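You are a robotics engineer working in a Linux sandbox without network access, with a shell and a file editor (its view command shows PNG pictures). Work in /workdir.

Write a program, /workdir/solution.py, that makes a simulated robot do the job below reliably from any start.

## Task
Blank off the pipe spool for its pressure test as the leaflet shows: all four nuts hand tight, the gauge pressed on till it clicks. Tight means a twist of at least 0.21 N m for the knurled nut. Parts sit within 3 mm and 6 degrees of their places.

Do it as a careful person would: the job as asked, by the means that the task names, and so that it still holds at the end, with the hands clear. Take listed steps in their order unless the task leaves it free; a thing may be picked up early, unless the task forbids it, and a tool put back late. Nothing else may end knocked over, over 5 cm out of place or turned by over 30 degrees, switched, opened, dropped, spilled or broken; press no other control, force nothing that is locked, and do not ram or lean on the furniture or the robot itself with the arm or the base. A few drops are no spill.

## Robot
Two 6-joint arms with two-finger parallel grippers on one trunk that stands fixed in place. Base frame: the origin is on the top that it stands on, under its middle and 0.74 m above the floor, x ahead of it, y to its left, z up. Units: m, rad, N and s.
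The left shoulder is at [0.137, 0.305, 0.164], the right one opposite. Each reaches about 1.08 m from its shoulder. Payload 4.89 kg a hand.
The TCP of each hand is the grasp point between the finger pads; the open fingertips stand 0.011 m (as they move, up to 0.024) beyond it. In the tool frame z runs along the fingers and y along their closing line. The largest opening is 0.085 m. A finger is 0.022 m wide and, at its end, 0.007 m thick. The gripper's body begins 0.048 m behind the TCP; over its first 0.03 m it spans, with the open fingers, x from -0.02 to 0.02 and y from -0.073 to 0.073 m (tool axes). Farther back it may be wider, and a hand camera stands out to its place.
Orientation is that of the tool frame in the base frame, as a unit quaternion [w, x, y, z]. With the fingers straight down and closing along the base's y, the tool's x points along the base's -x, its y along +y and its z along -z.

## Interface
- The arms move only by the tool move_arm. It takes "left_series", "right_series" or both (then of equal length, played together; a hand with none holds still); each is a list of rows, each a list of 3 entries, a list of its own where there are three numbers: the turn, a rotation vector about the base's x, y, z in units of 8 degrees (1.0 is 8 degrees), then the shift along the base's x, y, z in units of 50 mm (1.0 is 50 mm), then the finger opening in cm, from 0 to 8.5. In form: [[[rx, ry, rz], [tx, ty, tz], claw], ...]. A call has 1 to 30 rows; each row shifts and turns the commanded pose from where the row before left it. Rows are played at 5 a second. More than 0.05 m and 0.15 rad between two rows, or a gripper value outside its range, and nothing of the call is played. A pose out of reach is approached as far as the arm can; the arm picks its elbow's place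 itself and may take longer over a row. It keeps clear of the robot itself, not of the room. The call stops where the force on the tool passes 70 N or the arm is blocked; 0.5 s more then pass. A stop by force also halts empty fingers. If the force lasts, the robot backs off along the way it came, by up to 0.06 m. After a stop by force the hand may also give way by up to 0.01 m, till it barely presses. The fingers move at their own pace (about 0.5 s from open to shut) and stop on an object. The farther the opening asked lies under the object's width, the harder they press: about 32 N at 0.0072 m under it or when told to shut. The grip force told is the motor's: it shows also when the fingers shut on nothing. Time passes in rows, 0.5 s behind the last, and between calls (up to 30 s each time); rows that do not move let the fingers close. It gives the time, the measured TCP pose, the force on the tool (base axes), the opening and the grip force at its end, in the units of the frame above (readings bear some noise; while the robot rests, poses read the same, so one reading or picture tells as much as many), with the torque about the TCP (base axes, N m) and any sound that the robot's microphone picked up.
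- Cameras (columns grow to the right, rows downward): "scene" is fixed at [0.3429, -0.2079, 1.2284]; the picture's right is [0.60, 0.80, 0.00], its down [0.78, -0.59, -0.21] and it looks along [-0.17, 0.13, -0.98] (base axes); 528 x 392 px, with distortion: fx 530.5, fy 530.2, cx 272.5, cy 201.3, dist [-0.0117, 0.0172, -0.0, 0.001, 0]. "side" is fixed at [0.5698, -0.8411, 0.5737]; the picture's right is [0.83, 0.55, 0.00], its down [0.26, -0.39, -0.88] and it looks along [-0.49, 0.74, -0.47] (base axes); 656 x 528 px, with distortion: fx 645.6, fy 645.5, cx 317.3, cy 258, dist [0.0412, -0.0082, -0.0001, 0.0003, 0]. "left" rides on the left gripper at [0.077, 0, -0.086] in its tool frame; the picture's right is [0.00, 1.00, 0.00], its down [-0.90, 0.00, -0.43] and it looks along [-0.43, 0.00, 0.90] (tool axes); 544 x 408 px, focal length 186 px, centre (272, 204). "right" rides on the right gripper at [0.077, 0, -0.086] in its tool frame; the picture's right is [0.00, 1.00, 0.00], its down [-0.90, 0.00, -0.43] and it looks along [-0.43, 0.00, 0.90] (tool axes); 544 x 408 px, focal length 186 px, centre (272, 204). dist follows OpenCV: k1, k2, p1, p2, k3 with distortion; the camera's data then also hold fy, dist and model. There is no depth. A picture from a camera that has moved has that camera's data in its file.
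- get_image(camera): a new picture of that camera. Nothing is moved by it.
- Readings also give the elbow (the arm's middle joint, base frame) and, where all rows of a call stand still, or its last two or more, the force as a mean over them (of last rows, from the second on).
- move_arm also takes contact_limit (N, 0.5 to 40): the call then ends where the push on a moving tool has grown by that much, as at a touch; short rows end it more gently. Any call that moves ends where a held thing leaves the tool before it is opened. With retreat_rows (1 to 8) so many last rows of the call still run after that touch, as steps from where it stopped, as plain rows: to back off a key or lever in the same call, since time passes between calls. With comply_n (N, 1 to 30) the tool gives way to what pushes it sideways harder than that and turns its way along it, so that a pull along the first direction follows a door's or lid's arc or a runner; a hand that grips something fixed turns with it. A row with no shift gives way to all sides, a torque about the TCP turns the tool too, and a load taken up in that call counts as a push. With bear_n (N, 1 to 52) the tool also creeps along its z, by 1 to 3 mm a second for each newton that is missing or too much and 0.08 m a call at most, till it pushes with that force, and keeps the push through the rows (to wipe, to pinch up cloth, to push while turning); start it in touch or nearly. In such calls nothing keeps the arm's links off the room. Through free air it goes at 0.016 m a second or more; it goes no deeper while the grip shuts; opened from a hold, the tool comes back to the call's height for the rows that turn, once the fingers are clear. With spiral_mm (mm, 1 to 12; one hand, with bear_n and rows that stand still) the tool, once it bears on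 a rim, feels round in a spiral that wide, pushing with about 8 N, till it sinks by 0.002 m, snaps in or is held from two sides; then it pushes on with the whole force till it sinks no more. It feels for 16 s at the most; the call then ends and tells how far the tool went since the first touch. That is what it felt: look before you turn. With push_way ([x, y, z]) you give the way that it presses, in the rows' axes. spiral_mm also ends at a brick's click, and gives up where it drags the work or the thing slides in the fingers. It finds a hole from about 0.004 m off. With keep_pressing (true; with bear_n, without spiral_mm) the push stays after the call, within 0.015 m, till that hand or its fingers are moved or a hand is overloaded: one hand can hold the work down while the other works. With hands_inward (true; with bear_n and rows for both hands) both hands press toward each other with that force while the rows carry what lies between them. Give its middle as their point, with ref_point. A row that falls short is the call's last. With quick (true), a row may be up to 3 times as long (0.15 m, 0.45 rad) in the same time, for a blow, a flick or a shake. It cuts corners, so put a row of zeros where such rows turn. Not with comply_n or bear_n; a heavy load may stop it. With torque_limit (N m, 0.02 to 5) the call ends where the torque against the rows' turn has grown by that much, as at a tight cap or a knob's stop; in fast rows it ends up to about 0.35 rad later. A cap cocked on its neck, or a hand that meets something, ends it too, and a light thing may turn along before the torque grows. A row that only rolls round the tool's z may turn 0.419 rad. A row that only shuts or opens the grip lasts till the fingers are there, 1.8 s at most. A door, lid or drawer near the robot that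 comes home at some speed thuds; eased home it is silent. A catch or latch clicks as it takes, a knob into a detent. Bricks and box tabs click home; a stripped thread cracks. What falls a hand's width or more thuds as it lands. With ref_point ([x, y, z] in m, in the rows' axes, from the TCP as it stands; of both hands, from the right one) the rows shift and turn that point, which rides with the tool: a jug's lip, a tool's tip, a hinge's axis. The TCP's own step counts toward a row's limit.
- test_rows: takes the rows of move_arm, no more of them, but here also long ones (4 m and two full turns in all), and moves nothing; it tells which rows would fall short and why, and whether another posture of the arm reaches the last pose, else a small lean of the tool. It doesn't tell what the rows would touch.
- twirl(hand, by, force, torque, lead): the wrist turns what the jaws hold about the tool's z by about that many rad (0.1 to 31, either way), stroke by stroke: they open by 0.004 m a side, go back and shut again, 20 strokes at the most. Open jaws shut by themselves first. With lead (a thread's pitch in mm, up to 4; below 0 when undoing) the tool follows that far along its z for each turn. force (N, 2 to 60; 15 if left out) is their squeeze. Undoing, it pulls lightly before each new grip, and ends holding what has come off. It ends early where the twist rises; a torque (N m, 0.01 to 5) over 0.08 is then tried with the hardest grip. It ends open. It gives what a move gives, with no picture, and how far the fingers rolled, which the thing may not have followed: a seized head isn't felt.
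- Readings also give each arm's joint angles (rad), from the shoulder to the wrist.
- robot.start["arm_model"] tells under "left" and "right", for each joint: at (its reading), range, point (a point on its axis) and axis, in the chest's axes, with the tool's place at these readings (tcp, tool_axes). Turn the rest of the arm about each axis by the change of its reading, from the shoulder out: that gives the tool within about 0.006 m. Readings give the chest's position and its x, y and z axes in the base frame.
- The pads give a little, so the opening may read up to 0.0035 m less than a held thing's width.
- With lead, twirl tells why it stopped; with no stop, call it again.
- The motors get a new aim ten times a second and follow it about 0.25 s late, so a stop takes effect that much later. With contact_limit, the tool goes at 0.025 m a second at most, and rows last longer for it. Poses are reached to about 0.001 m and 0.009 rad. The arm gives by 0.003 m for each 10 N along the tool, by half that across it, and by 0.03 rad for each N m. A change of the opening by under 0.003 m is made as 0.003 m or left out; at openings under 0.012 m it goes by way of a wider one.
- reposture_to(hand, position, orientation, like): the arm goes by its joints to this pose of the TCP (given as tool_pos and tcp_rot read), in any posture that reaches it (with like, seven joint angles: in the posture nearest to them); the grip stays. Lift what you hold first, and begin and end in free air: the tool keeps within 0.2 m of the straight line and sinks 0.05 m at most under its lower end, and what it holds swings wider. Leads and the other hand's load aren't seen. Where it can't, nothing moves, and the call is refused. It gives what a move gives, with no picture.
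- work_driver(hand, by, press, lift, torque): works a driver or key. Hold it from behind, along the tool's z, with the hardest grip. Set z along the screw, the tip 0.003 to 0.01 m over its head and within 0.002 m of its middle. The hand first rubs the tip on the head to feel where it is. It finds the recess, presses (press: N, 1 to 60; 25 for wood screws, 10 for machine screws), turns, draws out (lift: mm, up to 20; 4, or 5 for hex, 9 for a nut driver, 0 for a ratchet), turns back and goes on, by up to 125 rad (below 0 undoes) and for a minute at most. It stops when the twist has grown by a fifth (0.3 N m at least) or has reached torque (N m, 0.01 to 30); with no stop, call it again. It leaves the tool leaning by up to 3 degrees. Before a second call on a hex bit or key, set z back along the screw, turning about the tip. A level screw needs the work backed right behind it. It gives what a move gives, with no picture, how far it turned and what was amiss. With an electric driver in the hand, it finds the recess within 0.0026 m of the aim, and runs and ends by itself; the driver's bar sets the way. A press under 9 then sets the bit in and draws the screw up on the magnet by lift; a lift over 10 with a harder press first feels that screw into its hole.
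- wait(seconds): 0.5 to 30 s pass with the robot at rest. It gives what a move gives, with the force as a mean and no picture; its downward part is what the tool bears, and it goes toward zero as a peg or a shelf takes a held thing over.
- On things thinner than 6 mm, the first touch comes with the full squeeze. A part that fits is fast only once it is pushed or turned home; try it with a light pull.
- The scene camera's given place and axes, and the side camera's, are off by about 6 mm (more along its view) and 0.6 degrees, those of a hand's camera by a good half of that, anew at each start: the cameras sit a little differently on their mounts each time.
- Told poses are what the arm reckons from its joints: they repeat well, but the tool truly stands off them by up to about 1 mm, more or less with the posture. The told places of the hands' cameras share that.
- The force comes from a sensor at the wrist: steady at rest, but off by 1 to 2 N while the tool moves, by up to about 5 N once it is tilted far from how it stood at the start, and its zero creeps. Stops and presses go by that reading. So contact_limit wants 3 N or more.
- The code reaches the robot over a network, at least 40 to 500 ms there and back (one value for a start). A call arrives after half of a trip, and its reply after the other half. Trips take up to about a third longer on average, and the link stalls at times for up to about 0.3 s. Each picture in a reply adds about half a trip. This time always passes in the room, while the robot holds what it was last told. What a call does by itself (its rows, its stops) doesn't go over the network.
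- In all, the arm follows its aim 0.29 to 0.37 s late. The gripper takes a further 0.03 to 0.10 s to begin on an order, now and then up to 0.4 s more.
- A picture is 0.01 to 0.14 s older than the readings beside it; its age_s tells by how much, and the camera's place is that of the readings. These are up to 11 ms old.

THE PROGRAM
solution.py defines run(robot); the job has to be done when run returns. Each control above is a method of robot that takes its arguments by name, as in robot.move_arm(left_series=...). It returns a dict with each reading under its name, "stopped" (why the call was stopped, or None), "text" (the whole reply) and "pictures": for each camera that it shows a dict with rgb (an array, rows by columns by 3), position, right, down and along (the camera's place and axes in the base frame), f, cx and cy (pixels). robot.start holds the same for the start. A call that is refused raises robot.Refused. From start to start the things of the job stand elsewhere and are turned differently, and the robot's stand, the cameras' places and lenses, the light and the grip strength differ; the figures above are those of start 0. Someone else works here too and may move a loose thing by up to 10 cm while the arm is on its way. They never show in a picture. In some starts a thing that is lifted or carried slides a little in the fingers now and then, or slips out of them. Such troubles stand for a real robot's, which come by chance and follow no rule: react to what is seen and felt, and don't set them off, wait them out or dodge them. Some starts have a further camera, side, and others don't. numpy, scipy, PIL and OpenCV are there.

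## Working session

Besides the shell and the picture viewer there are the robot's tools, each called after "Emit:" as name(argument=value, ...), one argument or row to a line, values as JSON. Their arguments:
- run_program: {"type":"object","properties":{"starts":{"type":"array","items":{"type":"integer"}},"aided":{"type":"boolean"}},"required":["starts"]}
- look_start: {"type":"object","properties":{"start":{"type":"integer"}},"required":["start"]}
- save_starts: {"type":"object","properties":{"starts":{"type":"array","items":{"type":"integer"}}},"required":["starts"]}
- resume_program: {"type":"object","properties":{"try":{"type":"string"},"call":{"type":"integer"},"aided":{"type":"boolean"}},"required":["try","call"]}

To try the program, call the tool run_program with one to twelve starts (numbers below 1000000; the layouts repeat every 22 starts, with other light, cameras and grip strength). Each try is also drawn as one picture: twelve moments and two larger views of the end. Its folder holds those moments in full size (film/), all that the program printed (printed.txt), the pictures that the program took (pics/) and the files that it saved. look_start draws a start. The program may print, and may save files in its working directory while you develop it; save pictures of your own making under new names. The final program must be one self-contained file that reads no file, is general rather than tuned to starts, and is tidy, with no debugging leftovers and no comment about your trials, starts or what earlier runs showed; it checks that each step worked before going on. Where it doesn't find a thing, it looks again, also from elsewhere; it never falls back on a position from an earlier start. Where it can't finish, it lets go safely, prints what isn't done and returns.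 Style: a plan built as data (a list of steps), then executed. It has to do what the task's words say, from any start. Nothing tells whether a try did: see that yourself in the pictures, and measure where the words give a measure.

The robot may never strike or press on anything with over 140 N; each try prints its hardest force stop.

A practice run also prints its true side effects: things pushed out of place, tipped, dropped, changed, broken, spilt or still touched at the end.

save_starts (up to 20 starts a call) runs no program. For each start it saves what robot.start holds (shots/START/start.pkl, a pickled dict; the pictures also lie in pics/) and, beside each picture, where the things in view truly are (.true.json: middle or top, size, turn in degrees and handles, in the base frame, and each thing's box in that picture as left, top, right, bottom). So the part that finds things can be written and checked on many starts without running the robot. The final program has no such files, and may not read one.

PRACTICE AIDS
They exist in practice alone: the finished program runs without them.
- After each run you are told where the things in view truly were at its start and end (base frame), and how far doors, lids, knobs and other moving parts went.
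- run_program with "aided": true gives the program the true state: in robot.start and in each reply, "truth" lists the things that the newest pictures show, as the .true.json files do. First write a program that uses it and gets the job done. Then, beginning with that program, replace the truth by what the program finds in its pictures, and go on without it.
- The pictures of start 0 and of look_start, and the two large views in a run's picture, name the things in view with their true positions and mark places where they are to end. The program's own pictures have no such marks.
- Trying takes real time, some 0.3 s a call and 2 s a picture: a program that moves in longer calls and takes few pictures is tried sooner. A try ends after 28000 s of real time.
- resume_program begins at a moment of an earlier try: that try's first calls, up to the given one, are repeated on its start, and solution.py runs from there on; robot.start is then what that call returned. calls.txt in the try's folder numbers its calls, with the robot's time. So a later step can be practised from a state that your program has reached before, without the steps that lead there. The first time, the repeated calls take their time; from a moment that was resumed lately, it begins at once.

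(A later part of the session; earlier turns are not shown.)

```bash
cd /workdir && sed -n 1,420p src/d_job.py
```

```text
# ---------------------------------------------------------------- the job

@dataclass(eq=False)
class Kind:
    """What is known of a kind of part: how to find it, how to hold it, how it goes on."""
    shape: Shape
    count: int
    rests: list             # sets of poses in which it may lie, the likely ones first
    proof: float            # the least score that shows it
    width: float = 0.0      # between the pads
    opening: float = 0.0    # of the fingers on their way to it
    squeeze: float = 0.0    # the opening asked for to hold it
    depth: float = 0.0      # its middle lies this far beyond the TCP
    aside: float = 0.0      # and this far along the closing line
    seat: float = 0.0       # the height of its foot when it has been put on
    entry: float = 0.0      # how far it slips over the studs or the nipple to get there
    slack: float = 0.006    # if it stays higher than that by this much, it is caught
    push: float = 4.0       # the force at which it counts as touching down
    period: float = 0.0     # the turn after which it fits again; 0 if it fits any way round
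    slant: float = 0.1      # how far the hand may lean to put it on
    rise: float = 0.02      # how far it must go straight up to come free of its stand
    ledge: float = 0.0      # the fingertips can't go deeper than this over its foot


def round_by(step):
    return range(0, 360, step)


GASKETS = Kind(GASKET, 1, [resting(GASKET, (0.0015, 0.0095, 0.0175)),
                           resting(GASKET, (0.011, 0.018), (12,), round_by(45))], 0.2,
               width=0.0205, opening=0.034, squeeze=0.015, depth=0.0205, aside=0.0335,
               seat=0.0815, entry=0.004, slack=0.005, slant=0.5, rise=0.004)
COVERS = Kind(COVER, 1, [resting(COVER, (0.021,), (0,), range(0, 90, 15)),
                         resting(COVER, (0.026, 0.031), (8,), round_by(60), range(0, 90, 30))], 0.2,
              width=0.024, opening=0.046, squeeze=0.0, depth=0.017,
              seat=0.084, entry=0.031, push=8.0, period=TAU / 4, slant=0.45, rise=0.006, ledge=0.012)
WASHERS = Kind(WASHER, 4, [resting(WASHER, (0.0025, 0.0105, 0.0205)),
                           resting(WASHER, (0.008, 0.016), (22,), round_by(45))
                           + resting(WASHER, (0.021,), (45,), round_by(45))], 0.3,
               width=0.0295, opening=0.042, squeeze=0.022, depth=0.0195, seat=0.0965, entry=0.0185,
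               slack=0.009, push=3.5, slant=0.45)
NUTS = Kind(NUT, 4, [resting(NUT, (0.017, 0.025)),
                     resting(NUT, (0.007, 0.015), (180,)) + resting(NUT, (0.015, 0.023), (64, 90), round_by(30))
                     + resting(NUT, (0.021,), (25, 155), round_by(45))], 0.12,
            width=0.0295, opening=0.041, squeeze=0.022, depth=0.015, seat=0.1116, entry=0.005, slack=0.003)
GAUGES = Kind(GAUGE, 1, [resting(GAUGE, (0.0785,), (0,), (0, 90)),
                         resting(GAUGE, (0.0705, 0.0785, 0.0905), (0,), range(0, 180, 20)),
                         resting(GAUGE, (0.014, 0.022), (90,), round_by(20))
                         + resting(GAUGE, (0.031, 0.038), (77,), round_by(20), (90,))], 0.13,
              width=0.0625, opening=WIDE_OPEN, squeeze=0.0, depth=0.0065,
              seat=0.116, entry=0.014, push=9.0, period=TAU, slant=0.5)
PEGS = Kind(PEG, 4, [resting(PEG, (0.016,))], 0.25)
KINDS = {kind.shape: kind for kind in (GAUGES, COVERS, GASKETS, NUTS, WASHERS, PEGS)}

CENTRE = np.zeros(3)
BARRED = 1e4                            # the cost of a pose for which there is no room
BOARD = 0.008                           # the thickness of the board that the parts lie on
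KERB = 0.01                             # the height of the boards' and the spool's base plate's edges, at most
PITCH_RANGE = np.radians([-30, 65])     # of the hand about its closing line; positive lifts the camera
FEELERS = (-0.0004, -0.0004, -0.003, 0.0025)    # where a part is offered, along the tool's x
WIGGLES = ((0.0005, 0.0018), (0.002, 0.0032))
THREAD_LEAD = 0.0015 / TAU
NUT_HOME = 0.1015                       # the height of a nut's foot on its washer
TIGHT, AMPLY_TIGHT = 0.21, 0.32         # N m


def pitch_cost(pitch):
    """What speaks against leaning the hand so far."""
    return 2 * (pitch / PITCH_RANGE[int(pitch > 0)]) ** 2


def setting_down(twist):
    """For a thing held with this twist: cost and pitch of the best way to stand it, or else lay it, down."""
    return min((10 * abs(rest) + pitch_cost(pitch), pitch)
               for rest in (0.0, -TAU / 4, TAU / 4, TAU / 2) for pitch in [wrap(rest - twist)]
               if PITCH_RANGE[0] <= pitch <= PITCH_RANGE[1])


def floor_under(thing):
    """The height of the bench, the board or the part of the spool that the thing is over."""
    return thing.foot if thing.foot > 0.06 else BOARD * (thing.foot > BOARD / 2)


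def turned_right(thing, views):
    """The thing, with its turn about its own axis read from the cover's holes or the gauge's dial."""
    if thing.shape is COVER:
        return spun(thing, views)
    if thing.shape is GAUGE and dial_votes(thing, views) < 0:
        return fit(thing.moved(0.0, thing.axis * TAU / 2), views, freedom(0.001, 0.001, 0.0003, 0, 0, 0.02), (2.0, 1.5))
    return thing


def pitched(yaw, pitch):
    """The hand at the origin, leaning about its closing line."""
    return Pose(CENTRE, yaw, pitch * heading(yaw + TAU / 4))


class Job:
    """What is known of the bench, and the steps that change it."""

    def __init__(self, robot):
        self.robot = robot
        self.arm, self.other = sorted((Arm(robot, side) for side in ("left", "right")),
                                      key=lambda arm: -abs(arm.pose.pos[1]))
        self.nipple = np.zeros(4)       # evidence of the side nipple on each side of the spool
        self.loose = []                 # things on the bench, as last seen
        self.fitted = []                # things on the spool, in the spool's frame
        self.held = None                # the thing in the fingers, in the tool frame
        self.source = None              # the same thing as it lay before
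        self.surveys = {}               # the latest views of each area
        self.kerbs = np.zeros((0, 3))   # low obstacles round the thing that was last looked at, as discs
        self.hints = []                 # all finds of the latest search, however faint
        self.phantoms = []              # places where a close look showed nothing
        self.tried = []                 # places from which a thing was to be taken
        self.missed = []                # grips that were tried
        self.sides = {}                 # the side of the bench on which each kind was seen
        self.retrying = False

    # What stands where

    def on_spool(self, thing):
        return thing.carried(self.arm.spool.pos, self.arm.spool.rot)

    def fixed(self):
        """The spool and what is on it."""
        return [self.arm.spool, *map(self.on_spool, self.fitted)] if self.arm.spool else []

    def posts(self, but=None):
        return [post for thing in self.fixed() + self.loose if thing is not but for post in thing.posts()]

    def known(self, kind):
        return [thing for thing in self.loose if thing.shape is kind.shape]

    def missing(self, kind):
        return kind.count - sum(thing.shape is kind.shape for thing in self.fitted)

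    def fitted_at(self, kind, place):
        there = (thing for thing in self.fitted if thing.shape is kind.shape and apart(thing.pos, place) < 0.01)
        return next(there, None)

    def posts_round(self, place):
        """The obstacles that stand higher than this place, apart from those right on it."""
        return [post for post in self.posts() if post[3] > place[2] + 0.004 and apart(post, place) > 0.01]

    # Getting about

    def cost(self, pose, extra, claw, posts):
        """What speaks against a pose: the hand is cramped there, or has far to turn."""
        gaps = self.arm.gaps([pose.shifted(z * UP) for z in (0.0, 0.02, 0.05)], claw, posts)
        return extra + crowding(gaps) + 0.05 * abs(pose.yaw - self.arm.aim.yaw) + BARRED * (gaps.min() < -0.001)

    def choose(self, options, claw, posts):
        """Of these pairs of pose and cost, the best that the arm can get to."""
        rated = sorted(((self.cost(*option, claw, posts), option[0]) for option in options), key=lambda pair: pair[0])
        for cost, pose in rated[:16]:
            if cost < BARRED and self.arm.route(pose, claw, self.posts()):
                return pose
        raise Trouble("there is no room for the hand")

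    def look_from(self, options, claw=WIDE_OPEN):
        """Take a picture from the best of these poses; each picture also tells something of the side nipple."""
        self.arm.travel(self.choose(options, claw, self.posts()), claw, self.posts())
        view = self.arm.look()
        if self.arm.lens.any():
            self.nipple += side_nipple(view, *self.fixed())
        return view

    def take_up(self, side):
        """Work on this side of the bench (+1 left, -1 right) with the arm from the other one."""
        if side == -self.arm.works_on:
            self.arm.leave()
            self.arm, self.other = self.other, self.arm
            self.arm.spool = self.arm.spool or self.other.spool
            self.arm.enter()
        self.find_spool()

    def get_ready(self):
        """Park one arm and bring the other over the bench."""
        for arm in (self.other, self.arm):
            arm.move(arm.aim.at(0.42))
        self.other.leave()
        self.arm.enter()

    # Looking

    def find_spool(self):
        """Find the spool, and learn from views round it how the camera sits on its mount."""
        arm = self.arm
        if arm.lens.any():
            return
        again = self.retrying
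        views = [self.look_from([(Pose(np.array([LANE_X, 0.0, 0.33]), yaw), 0.0)
                                 for yaw in ((-2.0, 2.0) if again else (0.0,))])]
        rough = [arm.spool] if arm.spool else search(
            resting(SPOOL, (SPOOL.middle,), (0,), range(-40, 45, 10)), views,
            np.array([0.0, -0.2, 0.0]), np.array([0.3, 0.2, 0.0]), tries=6)
        if not rough or rough[0].score < 0.1:
            raise Trouble("the spool is not in view")
        spool = replace(rough[0], pos=at_height(rough[0].pos, 0.0), rot=spin(UP * rough[0].yaw),
                        shape=SPOOL if self.missing(COVERS) else COVERED_SPOOL)
        yaws = arm.yaws(spool.pos)
        for index, yaw in enumerate(np.linspace(yaws[0] + 0.1, yaws[-1] - 0.1, 5)):
            views.append(self.look_from([
                (Pose(at_height(spool.pos, z) + ahead * heading(yaw), yaw), 10 * z + 5 * ahead)
                for z in ((0.23, 0.26) if (index + again) % 2 else (0.17, 0.2, 0.24))
                for ahead in (-0.01, 0.01, 0.03, 0.05)]))
        lens, spool = calibrate(spool, views)
        if spool.score < 0.2:
            raise Trouble("the views of the spool do not agree")
        arm.lens, arm.spool = lens, replace(spool, shape=SPOOL)

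    def trust(self, thing, views):
        """A find counts for less if only one view bears it out, or if a near look has shown nothing there."""
        lone = min(rate(thing, [view])[0] for view in views) < 0.2 * thing.score
        return 0.7 ** lone * 0.5 ** sum(apart(thing.middle, place) < 0.02 for place in self.phantoms)

    def scan(self, views, middle, half, wanted, near=False):
        """Note the things that the views show in this area; only the wanted kind is sought in odd poses."""
        fresh = []
        for kind in KINDS.values():
            others = self.fixed() + [thing for thing in self.loose if thing.shape not in (kind.shape, PEG)]
            screened = [view.behind(others) for view in views]
            expected = self.missing(kind) - sum(apart(thing.middle, middle) > np.hypot(*half[:2])
                                                for thing in self.known(kind))
            found = []
            for rests in kind.rests if kind is wanted else kind.rests[:1]:
                if near or sum(thing.score > 2 * kind.proof for thing in found) < max(expected, kind is wanted):
                    found += search(rests, screened, middle - half, middle + half, 4 + 4 * expected + len(rests) // 4)
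            if not near:
                found = [replace(thing, score=thing.score * self.trust(thing, screened)) for thing in found]
            found = [thing for thing in distinct(sorted(found, key=lambda thing: -thing.score))
                     if not any(thing.within(other) for other in others)]
            if kind is wanted:
                self.hints += found
            found = [thing for thing in found if thing.score > kind.proof * (0.75 if near and kind is wanted else 1)]
            kept = distinct(found + self.known(kind))[:self.missing(kind)]
            self.loose = [thing for thing in self.loose if thing.shape is not kind.shape] + kept
            fresh += [thing for thing in kept if thing in found]
        return fresh

    def survey(self, side, wanted, again=False):
        """Look over one side of the bench, or (side 0) over the top of the spool, from two places."""
        self.take_up(side)
        spool = self.arm.spool
        if side:
            middle, half = np.array([LANE_X, side * 0.22, 0.0]), np.array([0.215, 0.24, 0.0])
        else:
            middle = at_height(spool.pos, (SPOOL if self.missing(COVERS) else COVERED_SPOOL).middle)
            half = np.array([0.06, 0.06, 0.0])
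        shifts = (-0.07, 0.07) if again else (0.0, 0.0)
        turns = sorted((0.0, TAU / 2), key=lambda turn: abs(wrap(turn - self.arm.aim.yaw)))
        views = [self.look_from([(Pose(np.array([middle[0], middle[1] + shift, z]), yaw),
                                  10 * z + 3 * abs(wrap(yaw - turn)))
                                 for z in (0.22, 0.26) for yaw in self.arm.yaws(middle, turn, TAU / 12)])
                 for turn, shift in zip(turns, shifts)]
        self.surveys[side] = views
        for thing in self.scan(views, middle, half, wanted):
            self.sides.setdefault(thing.shape, side)

    def areas(self, kind=None):
        """The areas in the order in which to search them, twice over."""
        side = self.arm.works_on
        side = self.sides.get(kind and kind.shape) or (-side if [*self.surveys] == [side] else side)
        return 2 * [side, 0, -side]

    def find(self, kind):
        """A loose thing of this kind; the bench is searched when some are not accounted for."""
        self.hints = []
        for lap, side in enumerate(self.areas(kind)):
            if len(self.known(kind)) >= (self.missing(kind) if lap < 3 else 1):
                break
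            self.survey(side, kind, again=lap >= 3)
        if not self.known(kind):
            if not self.hints:
                raise Trouble(f"no loose {kind.shape.name} is in view")
            self.loose.append(max(self.hints, key=lambda thing: thing.score))      # a near look will tell
        thing = min(self.known(kind), key=lambda thing: apart(thing.middle, self.arm.spool.pos)
                    + sum(apart(thing.middle, place) < 0.01 for place in self.tried))
        self.tried.append(thing.middle)
        self.take_up(np.sign(thing.middle[1]) if abs(thing.middle[1]) > 0.06 and thing.pos[2] < 0.06 else 0)
        return thing

    def vantages(self, thing, yaw, eyes=()):
        """Poses from which to look at the thing, with their costs: best near, at this yaw, unlike these eyes."""
        posts = self.posts(but=thing)
        low = at_height(thing.middle, max(thing.hull()[:, 2].max() + 0.045, thing.middle[2] + 0.075))
        for turn, *offset in product(self.arm.yaws(low, yaw, 0.45), (0.0, 0.04), (0.0, -0.06, 0.06), (0.0, 0.04, 0.08)):
            pose = Pose(low + spin(UP * turn) @ offset, turn)
            sight = np.linspace(pose.eye, thing.middle + 0.02 * UP, 15)
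            hidden = ramp(clearance(sight, posts).min(), 0.012, -0.005)
            alike = sum(ramp(angle_between(pose.eye - thing.middle, eye - thing.middle), 0.8, 0.2) for eye in eyes)
            yield pose, 0.3 * abs(turn - yaw) + 12 * np.linalg.norm(offset) + 4 * float(hidden + alike)

    def close_up(self, kind, thing):
        """The thing as near views from three sides show it."""
        for _ in range(3):
            others = self.posts(but=thing)
            grip, _ = min(self.grips(kind, thing), key=lambda pair: self.cost(*pair, kind.opening, others))
            views = []
            try:
                for last in (False, False, True):
                    eyes = [view.eye for view in views] + [grip.shifted(0.06 * UP).eye] * (not last)
                    views.append(self.look_from(self.vantages(thing, grip.yaw, eyes), max(kind.opening, 0.06)))
            finally:
                self.loose.remove(thing)
                self.phantoms.append(thing.middle)
            area = at_height(thing.middle, thing.foot if thing.foot > 0.06 else 0.0), np.array([0.04, 0.04, 0.0])
            seen = [one for one in self.scan(views, *area, kind, near=True)
                    if one.shape is kind.shape and rate(one, views[-1:])[0] > 0.3 * one.score]
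            if not seen:
                raise Trouble(f"the {kind.shape.name} is not where it was")
            self.phantoms.pop()
            thing, before = min(seen, key=lambda one: apart(one.middle, thing.middle)), thing
            if apart(thing.middle, before.middle) < 0.015:
                break
        self.loose.remove(thing)
        self.loose.append(turned_right(thing, views))
        self.kerbs = self.kerbs_round(thing, views)
        return self.loose[-1]

    def kerbs_round(self, thing, views):
        """What stands a little above the bench near the thing: the boards, by their colour, and the base plate."""
        spots = at_height(thing.middle, BOARD) + lattice((-0.09, -0.09), (0.09, 0.09), 0.0025)
        coloured, seen = np.zeros((2, len(spots)))
        for view in views:
            (pixels,), (free,) = view.behind(self.fixed() + self.loose).locate(spots)
            coloured, seen = coloured + free * (sample(view.colours[GREY], pixels) < 0.3), seen + free
        plate = self.arm.spool.local(spots) @ spin(UP * self.nipple.argmax() * TAU / 4)
        raised = (coloured > 0.7 * seen) | (np.abs(plate) < (0.065, 0.08, 1.0)).all(1)
        beside = np.hypot(*(spots - thing.middle).T[:2]) > thing.shape.radius + 0.001
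        return spots[raised & beside & (floor_under(thing) == 0)] * (1, 1, 0) + (0, 0, 0.002)

    # Picking up

    def grips(self, kind, thing):
        """Poses, with their costs, in which the fingers close level and square to the thing's axis."""
        tips, floor = hand_balls(kind.width), floor_under(thing) + kind.ledge
        soles = np.array([(x, side * y, finger_reach(kind.width) - back) for x, side, y, back in product(
            (-0.011, 0.0, 0.011), (-1, 1), (kind.width / 2, kind.opening / 2 + 0.007), (0.0, 0.008))])
        if np.sin(thing.tilt) > 0.08:
            yaws = self.arm.yaws(thing.middle, np.arctan2(thing.axis[1], thing.axis[0]), TAU / 2)
        elif kind is GAUGES:
            yaws = self.arm.yaws(thing.middle, thing.yaw, TAU / 2)
        else:
            yaws = self.arm.yaws(thing.middle, 0.0, 0.13 if thing.tilt < 0.1 else 0.35)
        for yaw in yaws:
            tilt = np.arctan2(thing.axis @ heading(yaw), thing.axis[2]) if thing.tilt > 0.08 else 0.0
            pitches = {float(np.clip(tilt, *PITCH_RANGE)), *np.radians(range(-30, 66, 5) if tilt else (-24, -12, 12))}
            for pitch, side in product(pitches, (-1, 1) if kind.aside else (1,)):
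                pose = pitched(yaw, pitch)
                pose.pos = thing.middle + pose.rot @ (0.0, side * kind.aside, -kind.depth)
                lowest_tip = (pose.pos[2] + tips[:, :3] @ pose.rot[2] - tips[:, 3]).min()
                cost = pitch_cost(pitch) + setting_down(tilt - pitch)[0] + (0.5 if tilt else 6) * (pitch != tilt)
                if kind.aside:      # the gasket's stand is square to the spool, and its rails are in the way
                    cost += 6 * np.sin(2 * (yaw - self.arm.spool.yaw)) ** 2
                cost += 4 * sum(apart(pose.pos, miss.pos) < 0.01 and abs(wrap(yaw - miss.yaw, TAU / 2)) < 0.4
                                and np.linalg.norm(pose.lean - miss.lean) < 0.3 for miss in self.missed)
                on_kerb = floor == 0 and room(pose.pos + soles @ pose.rot.T, self.kerbs).min() < 0.0015
                cost += on_kerb * (3 if thing.middle[2] > 0.6 * KERB else BARRED)
                yield pose.shifted(UP * max(0.0, floor + on_kerb * KERB + 0.0012 - lowest_tip)), cost

    def cramped(self, kind, thing, posts):
        """What speaks against the best grip on the thing."""
        grips = list(self.grips(kind, thing))
        return min(self.cost(*grip, kind.opening, posts) for grip in grips[::len(grips) // 60 * 2 + 1])

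    def ways_out(self, kind, thing, posts):
        """Shifts by which the thing can slide over the bench, with what speaks against a grip after each."""
        taller = [post[:3] for post in FIXTURES + posts if post[3] > floor_under(thing) + 0.004]
        for size, step in product((0.025, 0.055), range(16)):
            way = size * heading(step * TAU / 16)
            gaps = room(np.linspace(thing.middle, thing.middle + way, 12), np.vstack([taller, self.kerbs]))
            if gaps.min() > min(gaps[0], thing.shape.radius) - 0.003:
                yield way, min(self.cramped(kind, thing.moved(way), posts), 200.0)

    def drag(self, kind, thing):
        """Press on the thing with shut fingers, and draw it to where it can be gripped."""
        arm, posts = self.arm, self.posts(but=thing)
        top = at_height(thing.middle, thing.hull()[:, 2].max())
        corners = np.array([(x, y, finger_reach(0.0)) for x in (-0.011, 0.011) for y in (-0.007, 0.007)])
        leans = [np.zeros(3)] + [size * heading(step * TAU / 8) for size in (0.2, 0.45) for step in range(8)]
        ways = sorted(self.ways_out(kind, thing, posts), key=lambda pair: pair[1])[:5]
        options = []
        for (way, cost), yaw, lean in product(ways, arm.yaws(top, 0.0, TAU / 16), leans):
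            pose = Pose(CENTRE, yaw, lean)
            tips = corners @ pose.rot.T
            lowest = tips[tips[:, 2] < tips[:, 2].min() + 0.002].mean(0)
            pose.pos = top + kind.aside * way / np.linalg.norm(way) - lowest
            gaps = arm.gaps([pose.shifted(share * way) for share in (0.3, 0.65, 1.0)], 0.0, posts)
            cost += 6 * np.linalg.norm(lean) + crowding(gaps) + BARRED * (gaps.min() < 0.002)
            options.append((pose, cost, way))
        pose = self.choose([option[:2] for option in options], 0.0, posts)
        way = next(way for one, _, way in options if one is pose)
        arm.travel(pose.shifted(0.02 * UP), 0.0, self.posts())
        if not arm.feel(pose.pos[2] - 0.008, 4.0) or arm.pose.pos[2] > pose.pos[2] + 0.004:
            raise Trouble(f"the fingers did not come down on the {kind.shape.name}")
        arm.slide(way)
        arm.move(arm.aim.shifted(0.03 * UP))
        self.loose.remove(thing)
        self.loose.append(thing.moved(at_height(arm.pose.pos - pose.pos, 0.0)))
        return self.loose[-1]

    def pick(self, kind):
        """Find a loose part of this kind, grip it and lift it."""
        thing = self.close_up(kind, self.find(kind))
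        tries = sum(apart(thing.middle, place) < 0.01 for place in self.tried)
        if thing.hull()[:, 2].max() < 0.045 and kind is not COVERS and (
                tries % 3 == 0 or self.cramped(kind, thing, self.posts(but=thing)) > BARRED):
            thing = self.close_up(kind, self.drag(kind, thing))
        arm, others = self.arm, self.posts(but=thing)
        grip = self.choose(self.grips(kind, thing), kind.opening, others)
        hover = grip.shifted(UP * (thing.hull()[:, 2].max() - thing.middle[2] + 0.035))
        if apart(hover.pos, arm.aim.pos) > 0.05 or arm.gaps(arm.path([hover], 0.01), arm.claw, others).min() < 0.003:
            arm.travel(hover, kind.opening, self.posts())
        arm.move(hover, claw=kind.opening)
        arm.settle(hover)
        self.missed.append(grip)
        self.loose.remove(thing)
```

```bash
cd /workdir && sed -n 420,760p src/d_job.py
```

```text
        self.loose.remove(thing)
        flush = grip.pos[2] - finger_reach(kind.width) < floor_under(thing) + 0.002    # the tips are to touch down
        if arm.feel(grip.pos[2] - 0.005 * flush, 5.0) and arm.pose.pos[2] > grip.pos[2] + 0.004:
            raise Trouble(f"the hand met something on its way down to the {kind.shape.name}")
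        arm.grip(kind.squeeze)
        if arm.gap < (0.02 if kind is GAUGES else kind.width - 0.004) or arm.gap > kind.width + 0.005:
            raise Trouble(f"the fingers did not get the {kind.shape.name}")
        rot = arm.pose.rot
        held = thing.carried(-rot.T @ arm.pose.pos, rot.T)
        self.hold(held.moved((0.0, np.sign(held.middle[1]) * kind.aside - held.middle[1], 0.0)))
        self.source = thing
        arm.lift(others, kind.rise if thing.foot < 0.06 else 0.035)

    def hold(self, thing):
        """Note what is in the fingers, in the tool frame."""
        self.held = thing
        self.arm.load = NO_LOAD if thing is None else thing.hull()[::2]

    def holding(self):
        """Whether the part still keeps the fingers apart."""
        return self.held is not None and self.arm.gap > max(KINDS[self.held.shape].squeeze, 0.01) + 0.0025

    def twist(self):
        """How far the held thing's axis is turned, about the closing line, from the tool's."""
        return float(np.arctan2(-self.held.axis[0], -self.held.axis[2]))

    def watch_held(self):
        """See how the held thing sits in the fingers now."""
        pos, rot = self.arm.pose.pos, self.arm.pose.rot
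        view = self.arm.look()
        seen = in_fingers(self.held.carried(pos, rot), view, self.arm.pose)
        if seen.shape is COVER:
            turn = wrap(spun(seen, [view]).yaw - seen.yaw, COVERS.period)
            seen = seen.moved(0.0, seen.axis * turn * (1.0 if abs(turn) > 0.025 else 0.4))
        if not self.holding():
            raise Trouble(f"the {seen.shape.name} has left the fingers")
        if seen.score > 0.12:
            self.hold(seen.carried(-rot.T @ pos, rot.T))

    def let_go(self):
        """Open the fingers and rise clear."""
        kind = KINDS[self.held.shape] if self.held else None
        self.hold(None)
        self.arm.grip(kind.opening if kind else min(max(self.arm.gap + 0.008, self.arm.claw), WIDE_OPEN))
        self.arm.move(self.arm.aim.at(max(self.arm.aim.pos[2] + 0.05, LEVELS[0])))

    # Putting down

    def free_sites(self, radius):
        """Places on the bench that the latest views show as flat and bare, with their roughness."""
        patch = np.array([point for point in lattice((-radius, -radius), (radius, radius), 0.002)
                          if np.hypot(*point[:2]) < radius])
        sites = lattice((0.08, -0.3), (0.26, 0.3), 0.02) + UP * BOARD / 2
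        roughness = np.full(len(sites), np.inf)
        for view in self.surveys.get(self.arm.works_on, []):
            pixels, free = view.behind(self.fixed()).locate(patch, sites)
            rough = np.sort(np.linalg.norm(sample(view.ridges, pixels, 2), axis=-1), axis=1)[:, -len(patch) // 25:]
            roughness = np.where(free.all(1), np.minimum(roughness, rough.mean(1)), roughness)
        return [(at_height(sites[index], BOARD), roughness[index])
                for index in np.argsort(roughness)[:40] if roughness[index] < 0.5]

    def regrip_cost(self, kind, thing, posts):
        """What would speak against taking the thing up again so as to right it, if it lay there."""
        if thing.tilt < 0.1:
            return 0.0
        grips = sorted(self.grips(kind, thing), key=lambda pair: pair[1])[:4]
        with self.arm.unladen():
            return min(40.0, *(self.cost(*grip, kind.opening, posts) for grip in grips))

    def put_aside(self):
        """Set the held thing down, as nearly upright as the hand can turn it: on a free spot, or where it lay."""
        arm, held, kind = self.arm, self.held, KINDS[self.held.shape]
        pitch = setting_down(self.twist())[1]
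        sites = self.free_sites(held.shape.radius + 0.008)
        if self.source.foot < 0.06:
            sites.append((at_height(self.source.middle, max(self.source.foot, BOARD)), 0.4))
        options, posts = [], self.posts()
        for site, roughness in sites:
            for yaw in arm.yaws(site, 0.0, 0.5):
                pose = pitched(yaw, pitch)
                there = held.carried(CENTRE, pose.rot)
                pose.pos = at_height(site - there.middle, site[2] + 0.004 - there.foot)
                regrip = self.regrip_cost(kind, held.carried(pose.pos, pose.rot), posts)
                options.append((pose, 5 * roughness + regrip))
        pose = self.choose(options, kind.opening, posts)
        arm.travel(pose.shifted(0.02 * UP), arm.claw, posts)
        if not arm.feel(pose.pos[2] - 0.03, kind.push):
            raise Trouble("the bench did not take the part")
        self.loose.append(replace(held.carried(arm.pose.pos, arm.pose.rot), score=1.0))
        self.let_go()

    # Putting on

    def placings(self, kind, goal):
        """Poses, with their costs, that bring the held thing to the goal."""
        twist = self.twist() if abs(self.twist()) > 0.07 else 0.0
        first = goal.yaw - self.held.carried(CENTRE, pitched(0.0, -twist).rot).yaw if kind.period else 0.0
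        for yaw in self.arm.yaws(goal.pos, first, kind.period or 0.13):
            pose = pitched(yaw, -twist)
            outward = (goal.pos - self.arm.spool.pos) @ heading(yaw)      # best seen against the cover
            yield pose.shifted(goal.pos - pose.rot @ self.held.pos), 10 * outward

    def seated(self, kind, height):
        """Whether the held thing has sunk to its place; a nut's thread must also stand a light pull."""
        arm = self.arm
        seated = arm.pose.pos[2] < height and (kind is not NUTS or arm.feel(arm.pose.pos[2] + 0.004, 4.0, 0.002))
        if not self.holding():
            raise Trouble(f"the {kind.shape.name} has left the fingers")
        return seated

    def seat(self, kind, goal):
        """Lower the held thing over the studs or the nipple; where it catches, feel round for the way in."""
        arm = self.arm
        with arm.unladen():
            pose = self.choose(self.placings(kind, goal), kind.opening, self.posts_round(goal.pos))
        above = max(kind.entry, 0.118 - goal.pos[2]) + 0.007
        arm.travel(pose.shifted(UP * (above + 0.004)), arm.claw, self.posts())
        for offset in FEELERS:
            self.watch_held()
            if abs(self.twist()) > kind.slant:
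                break
            pose = min(self.placings(kind, goal), key=lambda pair: abs(pair[0].yaw - pose.yaw))[0]
            home = max(pose.pos[2], goal.pos[2] + finger_reach(kind.width)) + kind.slack
            arm.settle(pose.shifted(offset * pose.rot[:, 0] + UP * above))
            if not arm.feel(pose.pos[2] - 0.012, kind.push, 0.0025):
                break
            for radii in (None, *WIGGLES):
                if radii:
                    arm.wiggle(*radii)
                if self.seated(kind, home):
                    return
            arm.move(arm.aim.at(max(arm.pose.pos[2] + 0.004, pose.pos[2] + above)))
        raise Trouble(f"the {kind.shape.name} does not go on")

    def shows(self, goal):
        """Whether a look from above shows the thing at its place."""
        kind = KINDS[goal.shape]
        eyes = []
        for _ in range(2):
            view = self.look_from(self.vantages(goal, self.arm.aim.yaw, eyes), max(kind.opening, 0.06))
            eyes.append(view.eye)
            seen = nudged(goal, view.behind([thing for thing in self.fixed() if thing.shape is NUT]), 0.003)
            if seen.score > 0.7 * kind.proof and apart(seen.middle, goal.middle) < 0.004 + 0.003 * (kind is GASKETS):
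                return kind is not GAUGES or dial_votes(seen, [view]) >= 0
        return False

    def fetch(self, kind):
        """Get a part into the fingers, the right way up; one that has tumbled is set down and taken anew."""
        for _ in range(4):
            if not self.holding():
                self.pick(kind)
            if abs(self.twist()) < kind.slant:
                return
            self.put_aside()
        raise Trouble(f"the {kind.shape.name} is not upright")

    def put_on(self, kind, place):
        """Fetch a part, put it on the spool and see that it is there."""
        part = Thing(kind.shape, at_height(place, kind.seat))
        if self.holding() or not (self.retrying and self.shows(self.on_spool(part))):
            self.fetch(kind)
            self.seat(kind, self.on_spool(part))
            self.let_go()
            if not self.shows(self.on_spool(part)):
                raise Trouble(f"the {kind.shape.name} is not seen in its place")
        self.fitted.append(part)

    def still_on(self, kind, place):
        """The part at this place of the spool; if after a trouble it is not seen there, one is put on anew."""
        part = self.fitted_at(kind, place)
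        if part and self.retrying and not self.shows(self.on_spool(part)):
            self.fitted.remove(part)
        if not self.fitted_at(kind, place):
            self.put_on(kind, place)
        return self.fitted_at(kind, place)

    def close_in(self, kind, pose):
        """Bring the open fingers down round a part that is on the spool."""
        hover = pose.shifted(UP * (kind.shape.radius + 0.025))
        self.arm.travel(hover, kind.opening, self.posts())
        self.arm.settle(hover)
        if self.arm.feel(pose.pos[2], 5.0):
            raise Trouble(f"the hand met something on its way down to the {kind.shape.name}")

    def press_home(self):
        """Push the gauge down till it clicks, and try it with a light pull."""
        arm, gauge = self.arm, self.on_spool(self.still_on(GAUGES, CENTRE))
        pos = gauge.middle + UP * GAUGES.depth
        self.close_in(GAUGES, self.choose([(Pose(pos, yaw), 0.0) for yaw in arm.yaws(pos, gauge.yaw, TAU / 2)],
                                          GAUGES.opening, [post for post in self.posts() if post[3] < 0.14]))
        arm.grip(GAUGES.squeeze)
        if abs(arm.gap - GAUGES.width) > 0.004:
            raise Trouble("the gauge is not between the fingers")
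        tare = arm.force[2]
        while "heard" not in arm.text and arm.force[2] < tare + 40 and arm.aim.pos[2] > pos[2] - 0.025:
            arm.play([arm.aim.shifted(-0.003 * UP)] * 2)
        arm.move(arm.aim.at(arm.pose.pos[2] - 0.001))
        fast = arm.feel(arm.pose.pos[2] + 0.006, 6.0)
        self.let_go()
        if not fast:
            raise Trouble("the gauge has not clicked home")

    def face_spool(self):
        """Turn the spool's frame so that its x points away from the side nipple, as the dial is to."""
        for lap, side in enumerate(self.areas()):
            if np.sort(self.nipple)[-1] > 3 * np.sort(self.nipple)[-2] + 0.2:
                turn = spin(UP * (self.nipple.argmax() + 2) * TAU / 4)
                self.nipple = np.roll(self.nipple, 2 - self.nipple.argmax())
                self.fitted = [thing.carried(CENTRE, turn.T) for thing in self.fitted]
                for arm in (self.arm, self.other):
                    arm.spool = arm.spool and replace(arm.spool, rot=arm.spool.rot @ turn)
                return
            self.survey(side, None, again=lap >= 3)
        raise Trouble("the spool's side nipple is not in view")

    # Turning the nuts

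    def reach_nut(self, nut):
        """Bring the open fingers round a nut, at the start of their longest free turn; tell where that ends."""
        arm, pos = self.arm, self.on_spool(nut).middle + UP * NUTS.depth
        yaws, posts = arm.yaws(pos, 0.0, 0.1), self.posts_round(at_height(pos, NUT_HOME))
        free = [arm.gaps([Pose(at_height(pos, 0.133), yaw)], NUTS.opening, posts).min() > 0.003 for yaw in yaws]
        span = max((list(run) for clear, run in groupby(zip(free, yaws), lambda pair: pair[0]) if clear),
                   key=len, default=[])
        while len(span) > 8:
            top, bottom = Pose(pos, span[-1][1]), Pose(pos, span[0][1])
            if not arm.route(top, NUTS.opening, self.posts()):
                span = span[:-2]
            elif not arm.reaches([top.at(LEVELS[0]), top, bottom]):
                span = span[2:]
            else:
                self.close_in(NUTS, top)
                return bottom.yaw
        raise Trouble("there is no room to turn the nut")

    def regrip(self, pose, claw):
        """Open, turn the hand back to this pose and close on the nut."""
        arm = self.arm
        back = arm.aim.steps_to(pose, swing=0.41)
        arm.play([arm.aim, *back, pose, pose], [NUTS.opening] * (len(back) + 2) + [claw])
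        if abs(arm.gap - NUTS.width) > 0.003:
            raise Trouble("the nut is not between the fingers")

    def run_down(self, place):
        """Spin a nut down its stud, stroke by stroke, until it meets the washer."""
        arm, nut = self.arm, self.still_on(NUTS, place)
        end = self.reach_nut(nut)
        top, turned, stalls = arm.aim, 0.0, 0
        while turned < 60 and stalls < 2:
            self.regrip(top.at(self.on_spool(nut).middle[2] + NUTS.depth), 0.025)
            bottom = replace(arm.aim.shifted(-UP * THREAD_LEAD * (top.yaw - end)), yaw=end)
            stop = arm.play(arm.aim.steps_to(bottom, swing=0.41), torque_limit=0.1)
            stroke = top.yaw - arm.pose.yaw
            turned += stroke
            nut.pos = at_height(nut.pos, max(nut.pos[2] - THREAD_LEAD * stroke, NUT_HOME))
            stalls = stalls + 1 + (nut.pos[2] < NUT_HOME + 0.002) if stop else 0
        self.let_go()
        if not stalls or nut.pos[2] > NUT_HOME + 0.003:
            raise Trouble("the nut does not run down to its washer")

    def tighten(self, place):
        """Turn a nut on with the hardest grip, in small steps, measuring the twist."""
        arm, nut = self.arm, self.still_on(NUTS, place)
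        end = self.reach_nut(nut)
        top, tare, twists = arm.aim, arm.torque[2], [0.0]
        for _ in range(3):
            self.regrip(top, 0.0)
            while arm.aim.yaw > max(end, top.yaw - 1.0) and sorted(twists)[-2:][0] < AMPLY_TIGHT:
                arm.play([replace(arm.aim, yaw=arm.aim.yaw - 0.06)] * 2)
                twists.append(arm.torque[2] - tare)
            if max(twists) > AMPLY_TIGHT:
                break
        self.let_go()
        if max(twists) < TIGHT + 0.03:
            raise Trouble(f"the nut took a twist of only {max(twists):.2f} N m")

    # When things go wrong

    def recover(self):
        """Put down what is still held, and get the hand clear."""
        if self.holding():
            self.arm.move(self.arm.aim.at(max(self.arm.aim.pos[2] + 0.04, LEVELS[0])))
            self.put_aside()
        else:
            self.let_go()

    def stand_clear(self):
        """End with an empty hand, high above the work."""
        if self.holding():
            self.arm.feel(0.0, 4.0)
        self.let_go()
        self.arm.move(self.arm.aim.at(0.32), claw=WIDE_OPEN)


# ---------------------------------------------------------------- the plan

STUDS = list(enumerate(BOLT_CIRCLE, 1))
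PLAN = [
    ("get the arms ready", Job.get_ready),
    ("find the spool", Job.find_spool),
    ("lay the gasket on", Job.put_on, GASKETS, CENTRE),
    ("put the cover on", Job.put_on, COVERS, CENTRE),
    *((f"put washer {number} on", Job.put_on, WASHERS, stud) for number, stud in STUDS),
    *(step for number, stud in STUDS for step in ((f"put nut {number} on", Job.put_on, NUTS, stud),
                                                  (f"run nut {number} down", Job.run_down, stud))),
    *((f"tighten nut {number}", Job.tighten, stud) for number, stud in STUDS),
    ("see which way the gauge is to face", Job.face_spool),
    ("set the gauge on", Job.put_on, GAUGES, CENTRE),
    ("press the gauge home", Job.press_home),
]
ATTEMPTS = 10


def attempt(job, title, action, *details):
    """Do one action; tell whether it worked."""
    try:
        action(job, *details)
        return True
    except Exception as trouble:        # whatever it was, the job must go on or end safely
        print(f"{title}: {trouble}")
        return False


def run(robot):
    job = Job(robot)
    left = list(PLAN)
    failures = 0
    while left and failures < ATTEMPTS:
        job.retrying = failures > 0
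        if attempt(job, *left[0]):
            left, failures = left[1:], 0
        else:
            failures += 1
            attempt(job, "get clear", Job.recover)
    attempt(job, "stand clear", Job.stand_clear)
    print("Not done: " + "; ".join(step[0] for step in left) if left else "Done.")
```

```bash
cd /workdir && cat src/x_many.py src/x_dev.py | cut -c1-200; grep -n "held up\|blocked\|fell short" runs/046_start14/say.txt runs/046_start12/say.txt | cut -c1-260
```

```text
RNG=np.random.default_rng()
DROPS={'gasket':0,'cover':0,'washer':4,'nut':4,'gauge':0}
HOMES=[]
_lift=Arm.lift; _pick=Job.pick; _survey=Job.survey
def fall(a):
    c=a.claw; a.play([a.aim.shifted(UP*0.004)]*2,[min(0.085,a.gap+0.012)]*2); a.play([a.aim]*3); a.grip(c); say('  INJECTED DROP at',pz(a.pose))
    raise Trouble('injected drop')
def survey(s,side,*a,**k):
    new=side not in s.surveys; _survey(s,side,*a,**k)
    if new and side: HOMES.extend(t.middle for t in s.loose if t.middle[1]*side>0)
Job.survey=survey
def pick(s,kind):
    n=kind.shape.name
    def lift(a,posts,rise):
        home=[i for i,h in enumerate(HOMES) if np.linalg.norm(h-s.source.middle)<0.004]
        go=DROPS[n]>0 and bool(home); when=RNG.random()
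        if go:
            DROPS[n]-=1
            for i in home[::-1]: HOMES.pop(i)
        if go and when<0.35:
            a.move(a.aim.shifted(UP*RNG.uniform(0.03,0.11))); fall(a)
        _lift(a,posts,rise)
        if go:
            to=at_height(a.spool.pos,a.aim.pos[2]); f=max(0,RNG.uniform(-0.2,0.7))
            if f: a.travel(replace(a.aim,pos=a.aim.pos+f*(to-a.aim.pos)),a.claw,posts)
            fall(a)
    Arm.lift=lift
    _pick(s,kind)
Job.pick=pick
PLAN[:]=[p for p in PLAN if not p[0].startswith(('tighten','run nut','see which','set the gauge','press the'))]
_attempt2=attempt
def run(robot):
    job=Job(robot); skip=None
    for step in PLAN:
        if len(step)>2 and step[2] is skip: continue
        failures=0; tries=0
        while failures<7:
            job.retrying=tries>0; before=sum(DROPS.values()); tries+=1
            if attempt(job,*step): break
            failures+=before==sum(DROPS.values())
            attempt(job,'get clear',Job.recover)
        else:
            print('FAILED',step[0]); skip=step[2] if len(step)>2 else None
    attempt(job,'stand clear',Job.stand_clear)
_print=print
def print(*a):
    if 'injected' not in a[0]: _print(a[0][:110],*a[1:])


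# ---- development logging (not part of the final program)
import pickle, time, traceback
LOG=[]; T0=time.time(); STATE={'clock':0,'truth':None,'step':''}
def say(*x):
    open('say.txt','a').write(' '.join(map(str,['%4.0f/%4.0f'%(STATE['clock'],time.time()-T0),*[np.round(v,4) if isinstance(v,(float,np.ndarray)) else v for v in x]]))+'\n')
def ds(t): return '%s(%.4f %.4f %.4f t%.0f y%.0f s%.2f)'%(t.shape.name,*t.middle,np.degrees(t.tilt),np.degrees(t.yaw),t.score)
def truth_of(t):
    L=[u for u in STATE['truth'] or [] if t.shape.name in u['name']]
    if not L: return ''
    u=min(L,key=lambda u:np.linalg.norm(u['centre']-t.middle)); c={'gasket':.0015,'cover':.023,'washer':.0025,'nut':.012,'gauge':.051}.get(t.shape.name,0)
    return 'err %s true tilt %s yaw %s'%(np.round((t.pos+c*t.axis-u['centre'])*1000,1),u['tilt'],u['yaw'])
_read=Arm.read
def read(s,r):
    _read(s,r); STATE['clock']=r['clock']
    for l in s.text.split('\n'):
        if 'heard' in l: say('   ',l[:100])
Arm.read=read
def look(s):
    r=s.robot.get_image(camera=s.side); p=r['pictures'][s.side]; STATE['truth']=r.get('truth')
    hand=hand_balls(s.gap); hand[:,:3]=s.pose.pos+hand[:,:3]@s.pose.rot.T
    LOG.append(dict(tag=STATE['step'],side=s.side,cam={k:v for k,v in p.items() if k!='rgb'},sum=int(p['rgb'].astype(int).sum()),pos=s.pose.pos,rot=s.pose.rot,gap=s.gap,truth=STATE['truth'],lens=s.len
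        spool=s.spool and (s.spool.pos,s.spool.rot)))
    pickle.dump(LOG,open('log.pkl','wb'))
    return View(p,s.lens,hand)
Arm.look=look
def hook(cls,name,after):
    f=getattr(cls,name)
    def g(s,*a,**k):
        t=time.process_time(); r=f(s,*a,**k); after(s,r,time.process_time()-t,*a,**k); return r
    setattr(cls,name,g)
def pz(p): return '%s y%.2f l%.0f'%(np.round(p.pos,4),p.yaw,np.degrees(p.lean@heading(p.yaw+TAU/4)))
hook(Job,'scan',lambda s,r,dt,*a,**k:say('  scan #%d %.1fs'%(len(LOG)-1,dt),*[ds(t) for t in r]))
hook(Job,'close_up',lambda s,r,dt,*a:say('  close',ds(r),truth_of(r)))
hook(Job,'watch_held',lambda s,r,dt:say('  held #%d'%(len(LOG)-1),np.round(s.held.middle*1000,1),'tw %.0f s%.2f'%(np.degrees(s.twist()),s.held.score),truth_of(s.held.carried(s.arm.pose.pos,s.arm.pose.
hook(Arm,'feel',lambda s,r,dt,h,*l:say('  feel',h,r,pz(s.pose),s.force))
hook(Arm,'wiggle',lambda s,r,dt,*l:say('  wiggle',l,pz(s.pose),s.force))
hook(Arm,'grip',lambda s,r,dt,c:say('  grip',c,s.gap))
hook(Job,'shows',lambda s,r,dt,g:say('  shows #%d'%(len(LOG)-1),r,ds(STATE['nudged']),truth_of(g)))
hook(Job,'regrip',lambda s,r,dt,*a:None)
_nudged=nudged
def nudged(*a):
    STATE['nudged']=_nudged(*a); return STATE['nudged']
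_cal=calibrate
def calibrate(*a):
    r=_cal(*a); say('  calib',r[0]*1000,ds(r[1])); return r
_play=Arm.play
def play(s,poses,claws=None,**g):
    r=_play(s,poses,claws,**g)
    if 'torque_limit' in g: say('  stroke',pz(s.pose),s.force,s.torque[2],r and r[:60])
    elif STATE['step'].startswith('tighten') and len(poses)==2 and s.claw==0: say('  tw',s.pose.yaw,s.torque[2],s.force)
    elif STATE['step'].startswith('press') and len(poses)==2 and s.claw==0: say('  push',s.pose.pos[2],s.force)
    return r
Arm.play=play
_attempt=attempt
def attempt(job,title,action,*d):
    STATE['step']=title; say(title)
    def act(*a):
        try: action(*a)
        except Exception as e:
            say('!! '+repr(e)[:200],'@',[f.name for f in traceback.extract_tb(e.__traceback__) if f.name not in('g','act')],pz(job.arm.pose)); raise
    r=_attempt(job,title,act,*d)
    if title.startswith('see which'): say('  nipple',job.nipple)
    return r
hook(Arm,'slide',lambda s,r,dt,w:say('  slide',w,pz(s.pose),s.pose.lean,s.force,s.text[:80].replace('\n',' ')))
hook(Job,'drag',lambda s,r,dt,*a:say('  dragged %.1fs'%dt,ds(r)))
runs/046_start14/say.txt:189:2952/2851 !! Trouble('the left arm was held up: stopped in row 10 (left hand): the arm was blocked (upper arm on something outside); the commanded pose is now the measured one') @ ['put_on', 'fetch', 'pick', 'pick', 'find', 'take_u
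runs/046_start14/say.txt:192:2954/2852 !! Trouble('the left arm was held up: it fell short') @ ['recover', 'let_go', 'move'] [0.0492 0.2002 0.3609] y0.81 l0
runs/046_start12/say.txt:213:1556/1832 !! Trouble('the right arm was held up: it fell short') @ ['put_on', 'fetch', 'pick', 'pick', 'find', 'survey', 'survey', 'take_up', 'leave', 'move'] [0.2213 0.2116 0.2451] y1.50 l49
runs/046_start12/say.txt:216:1559/1834 !! Trouble('the right arm was held up: it fell short') @ ['recover', 'let_go', 'move'] [0.221  0.2081 0.2527] y1.50 l49
```

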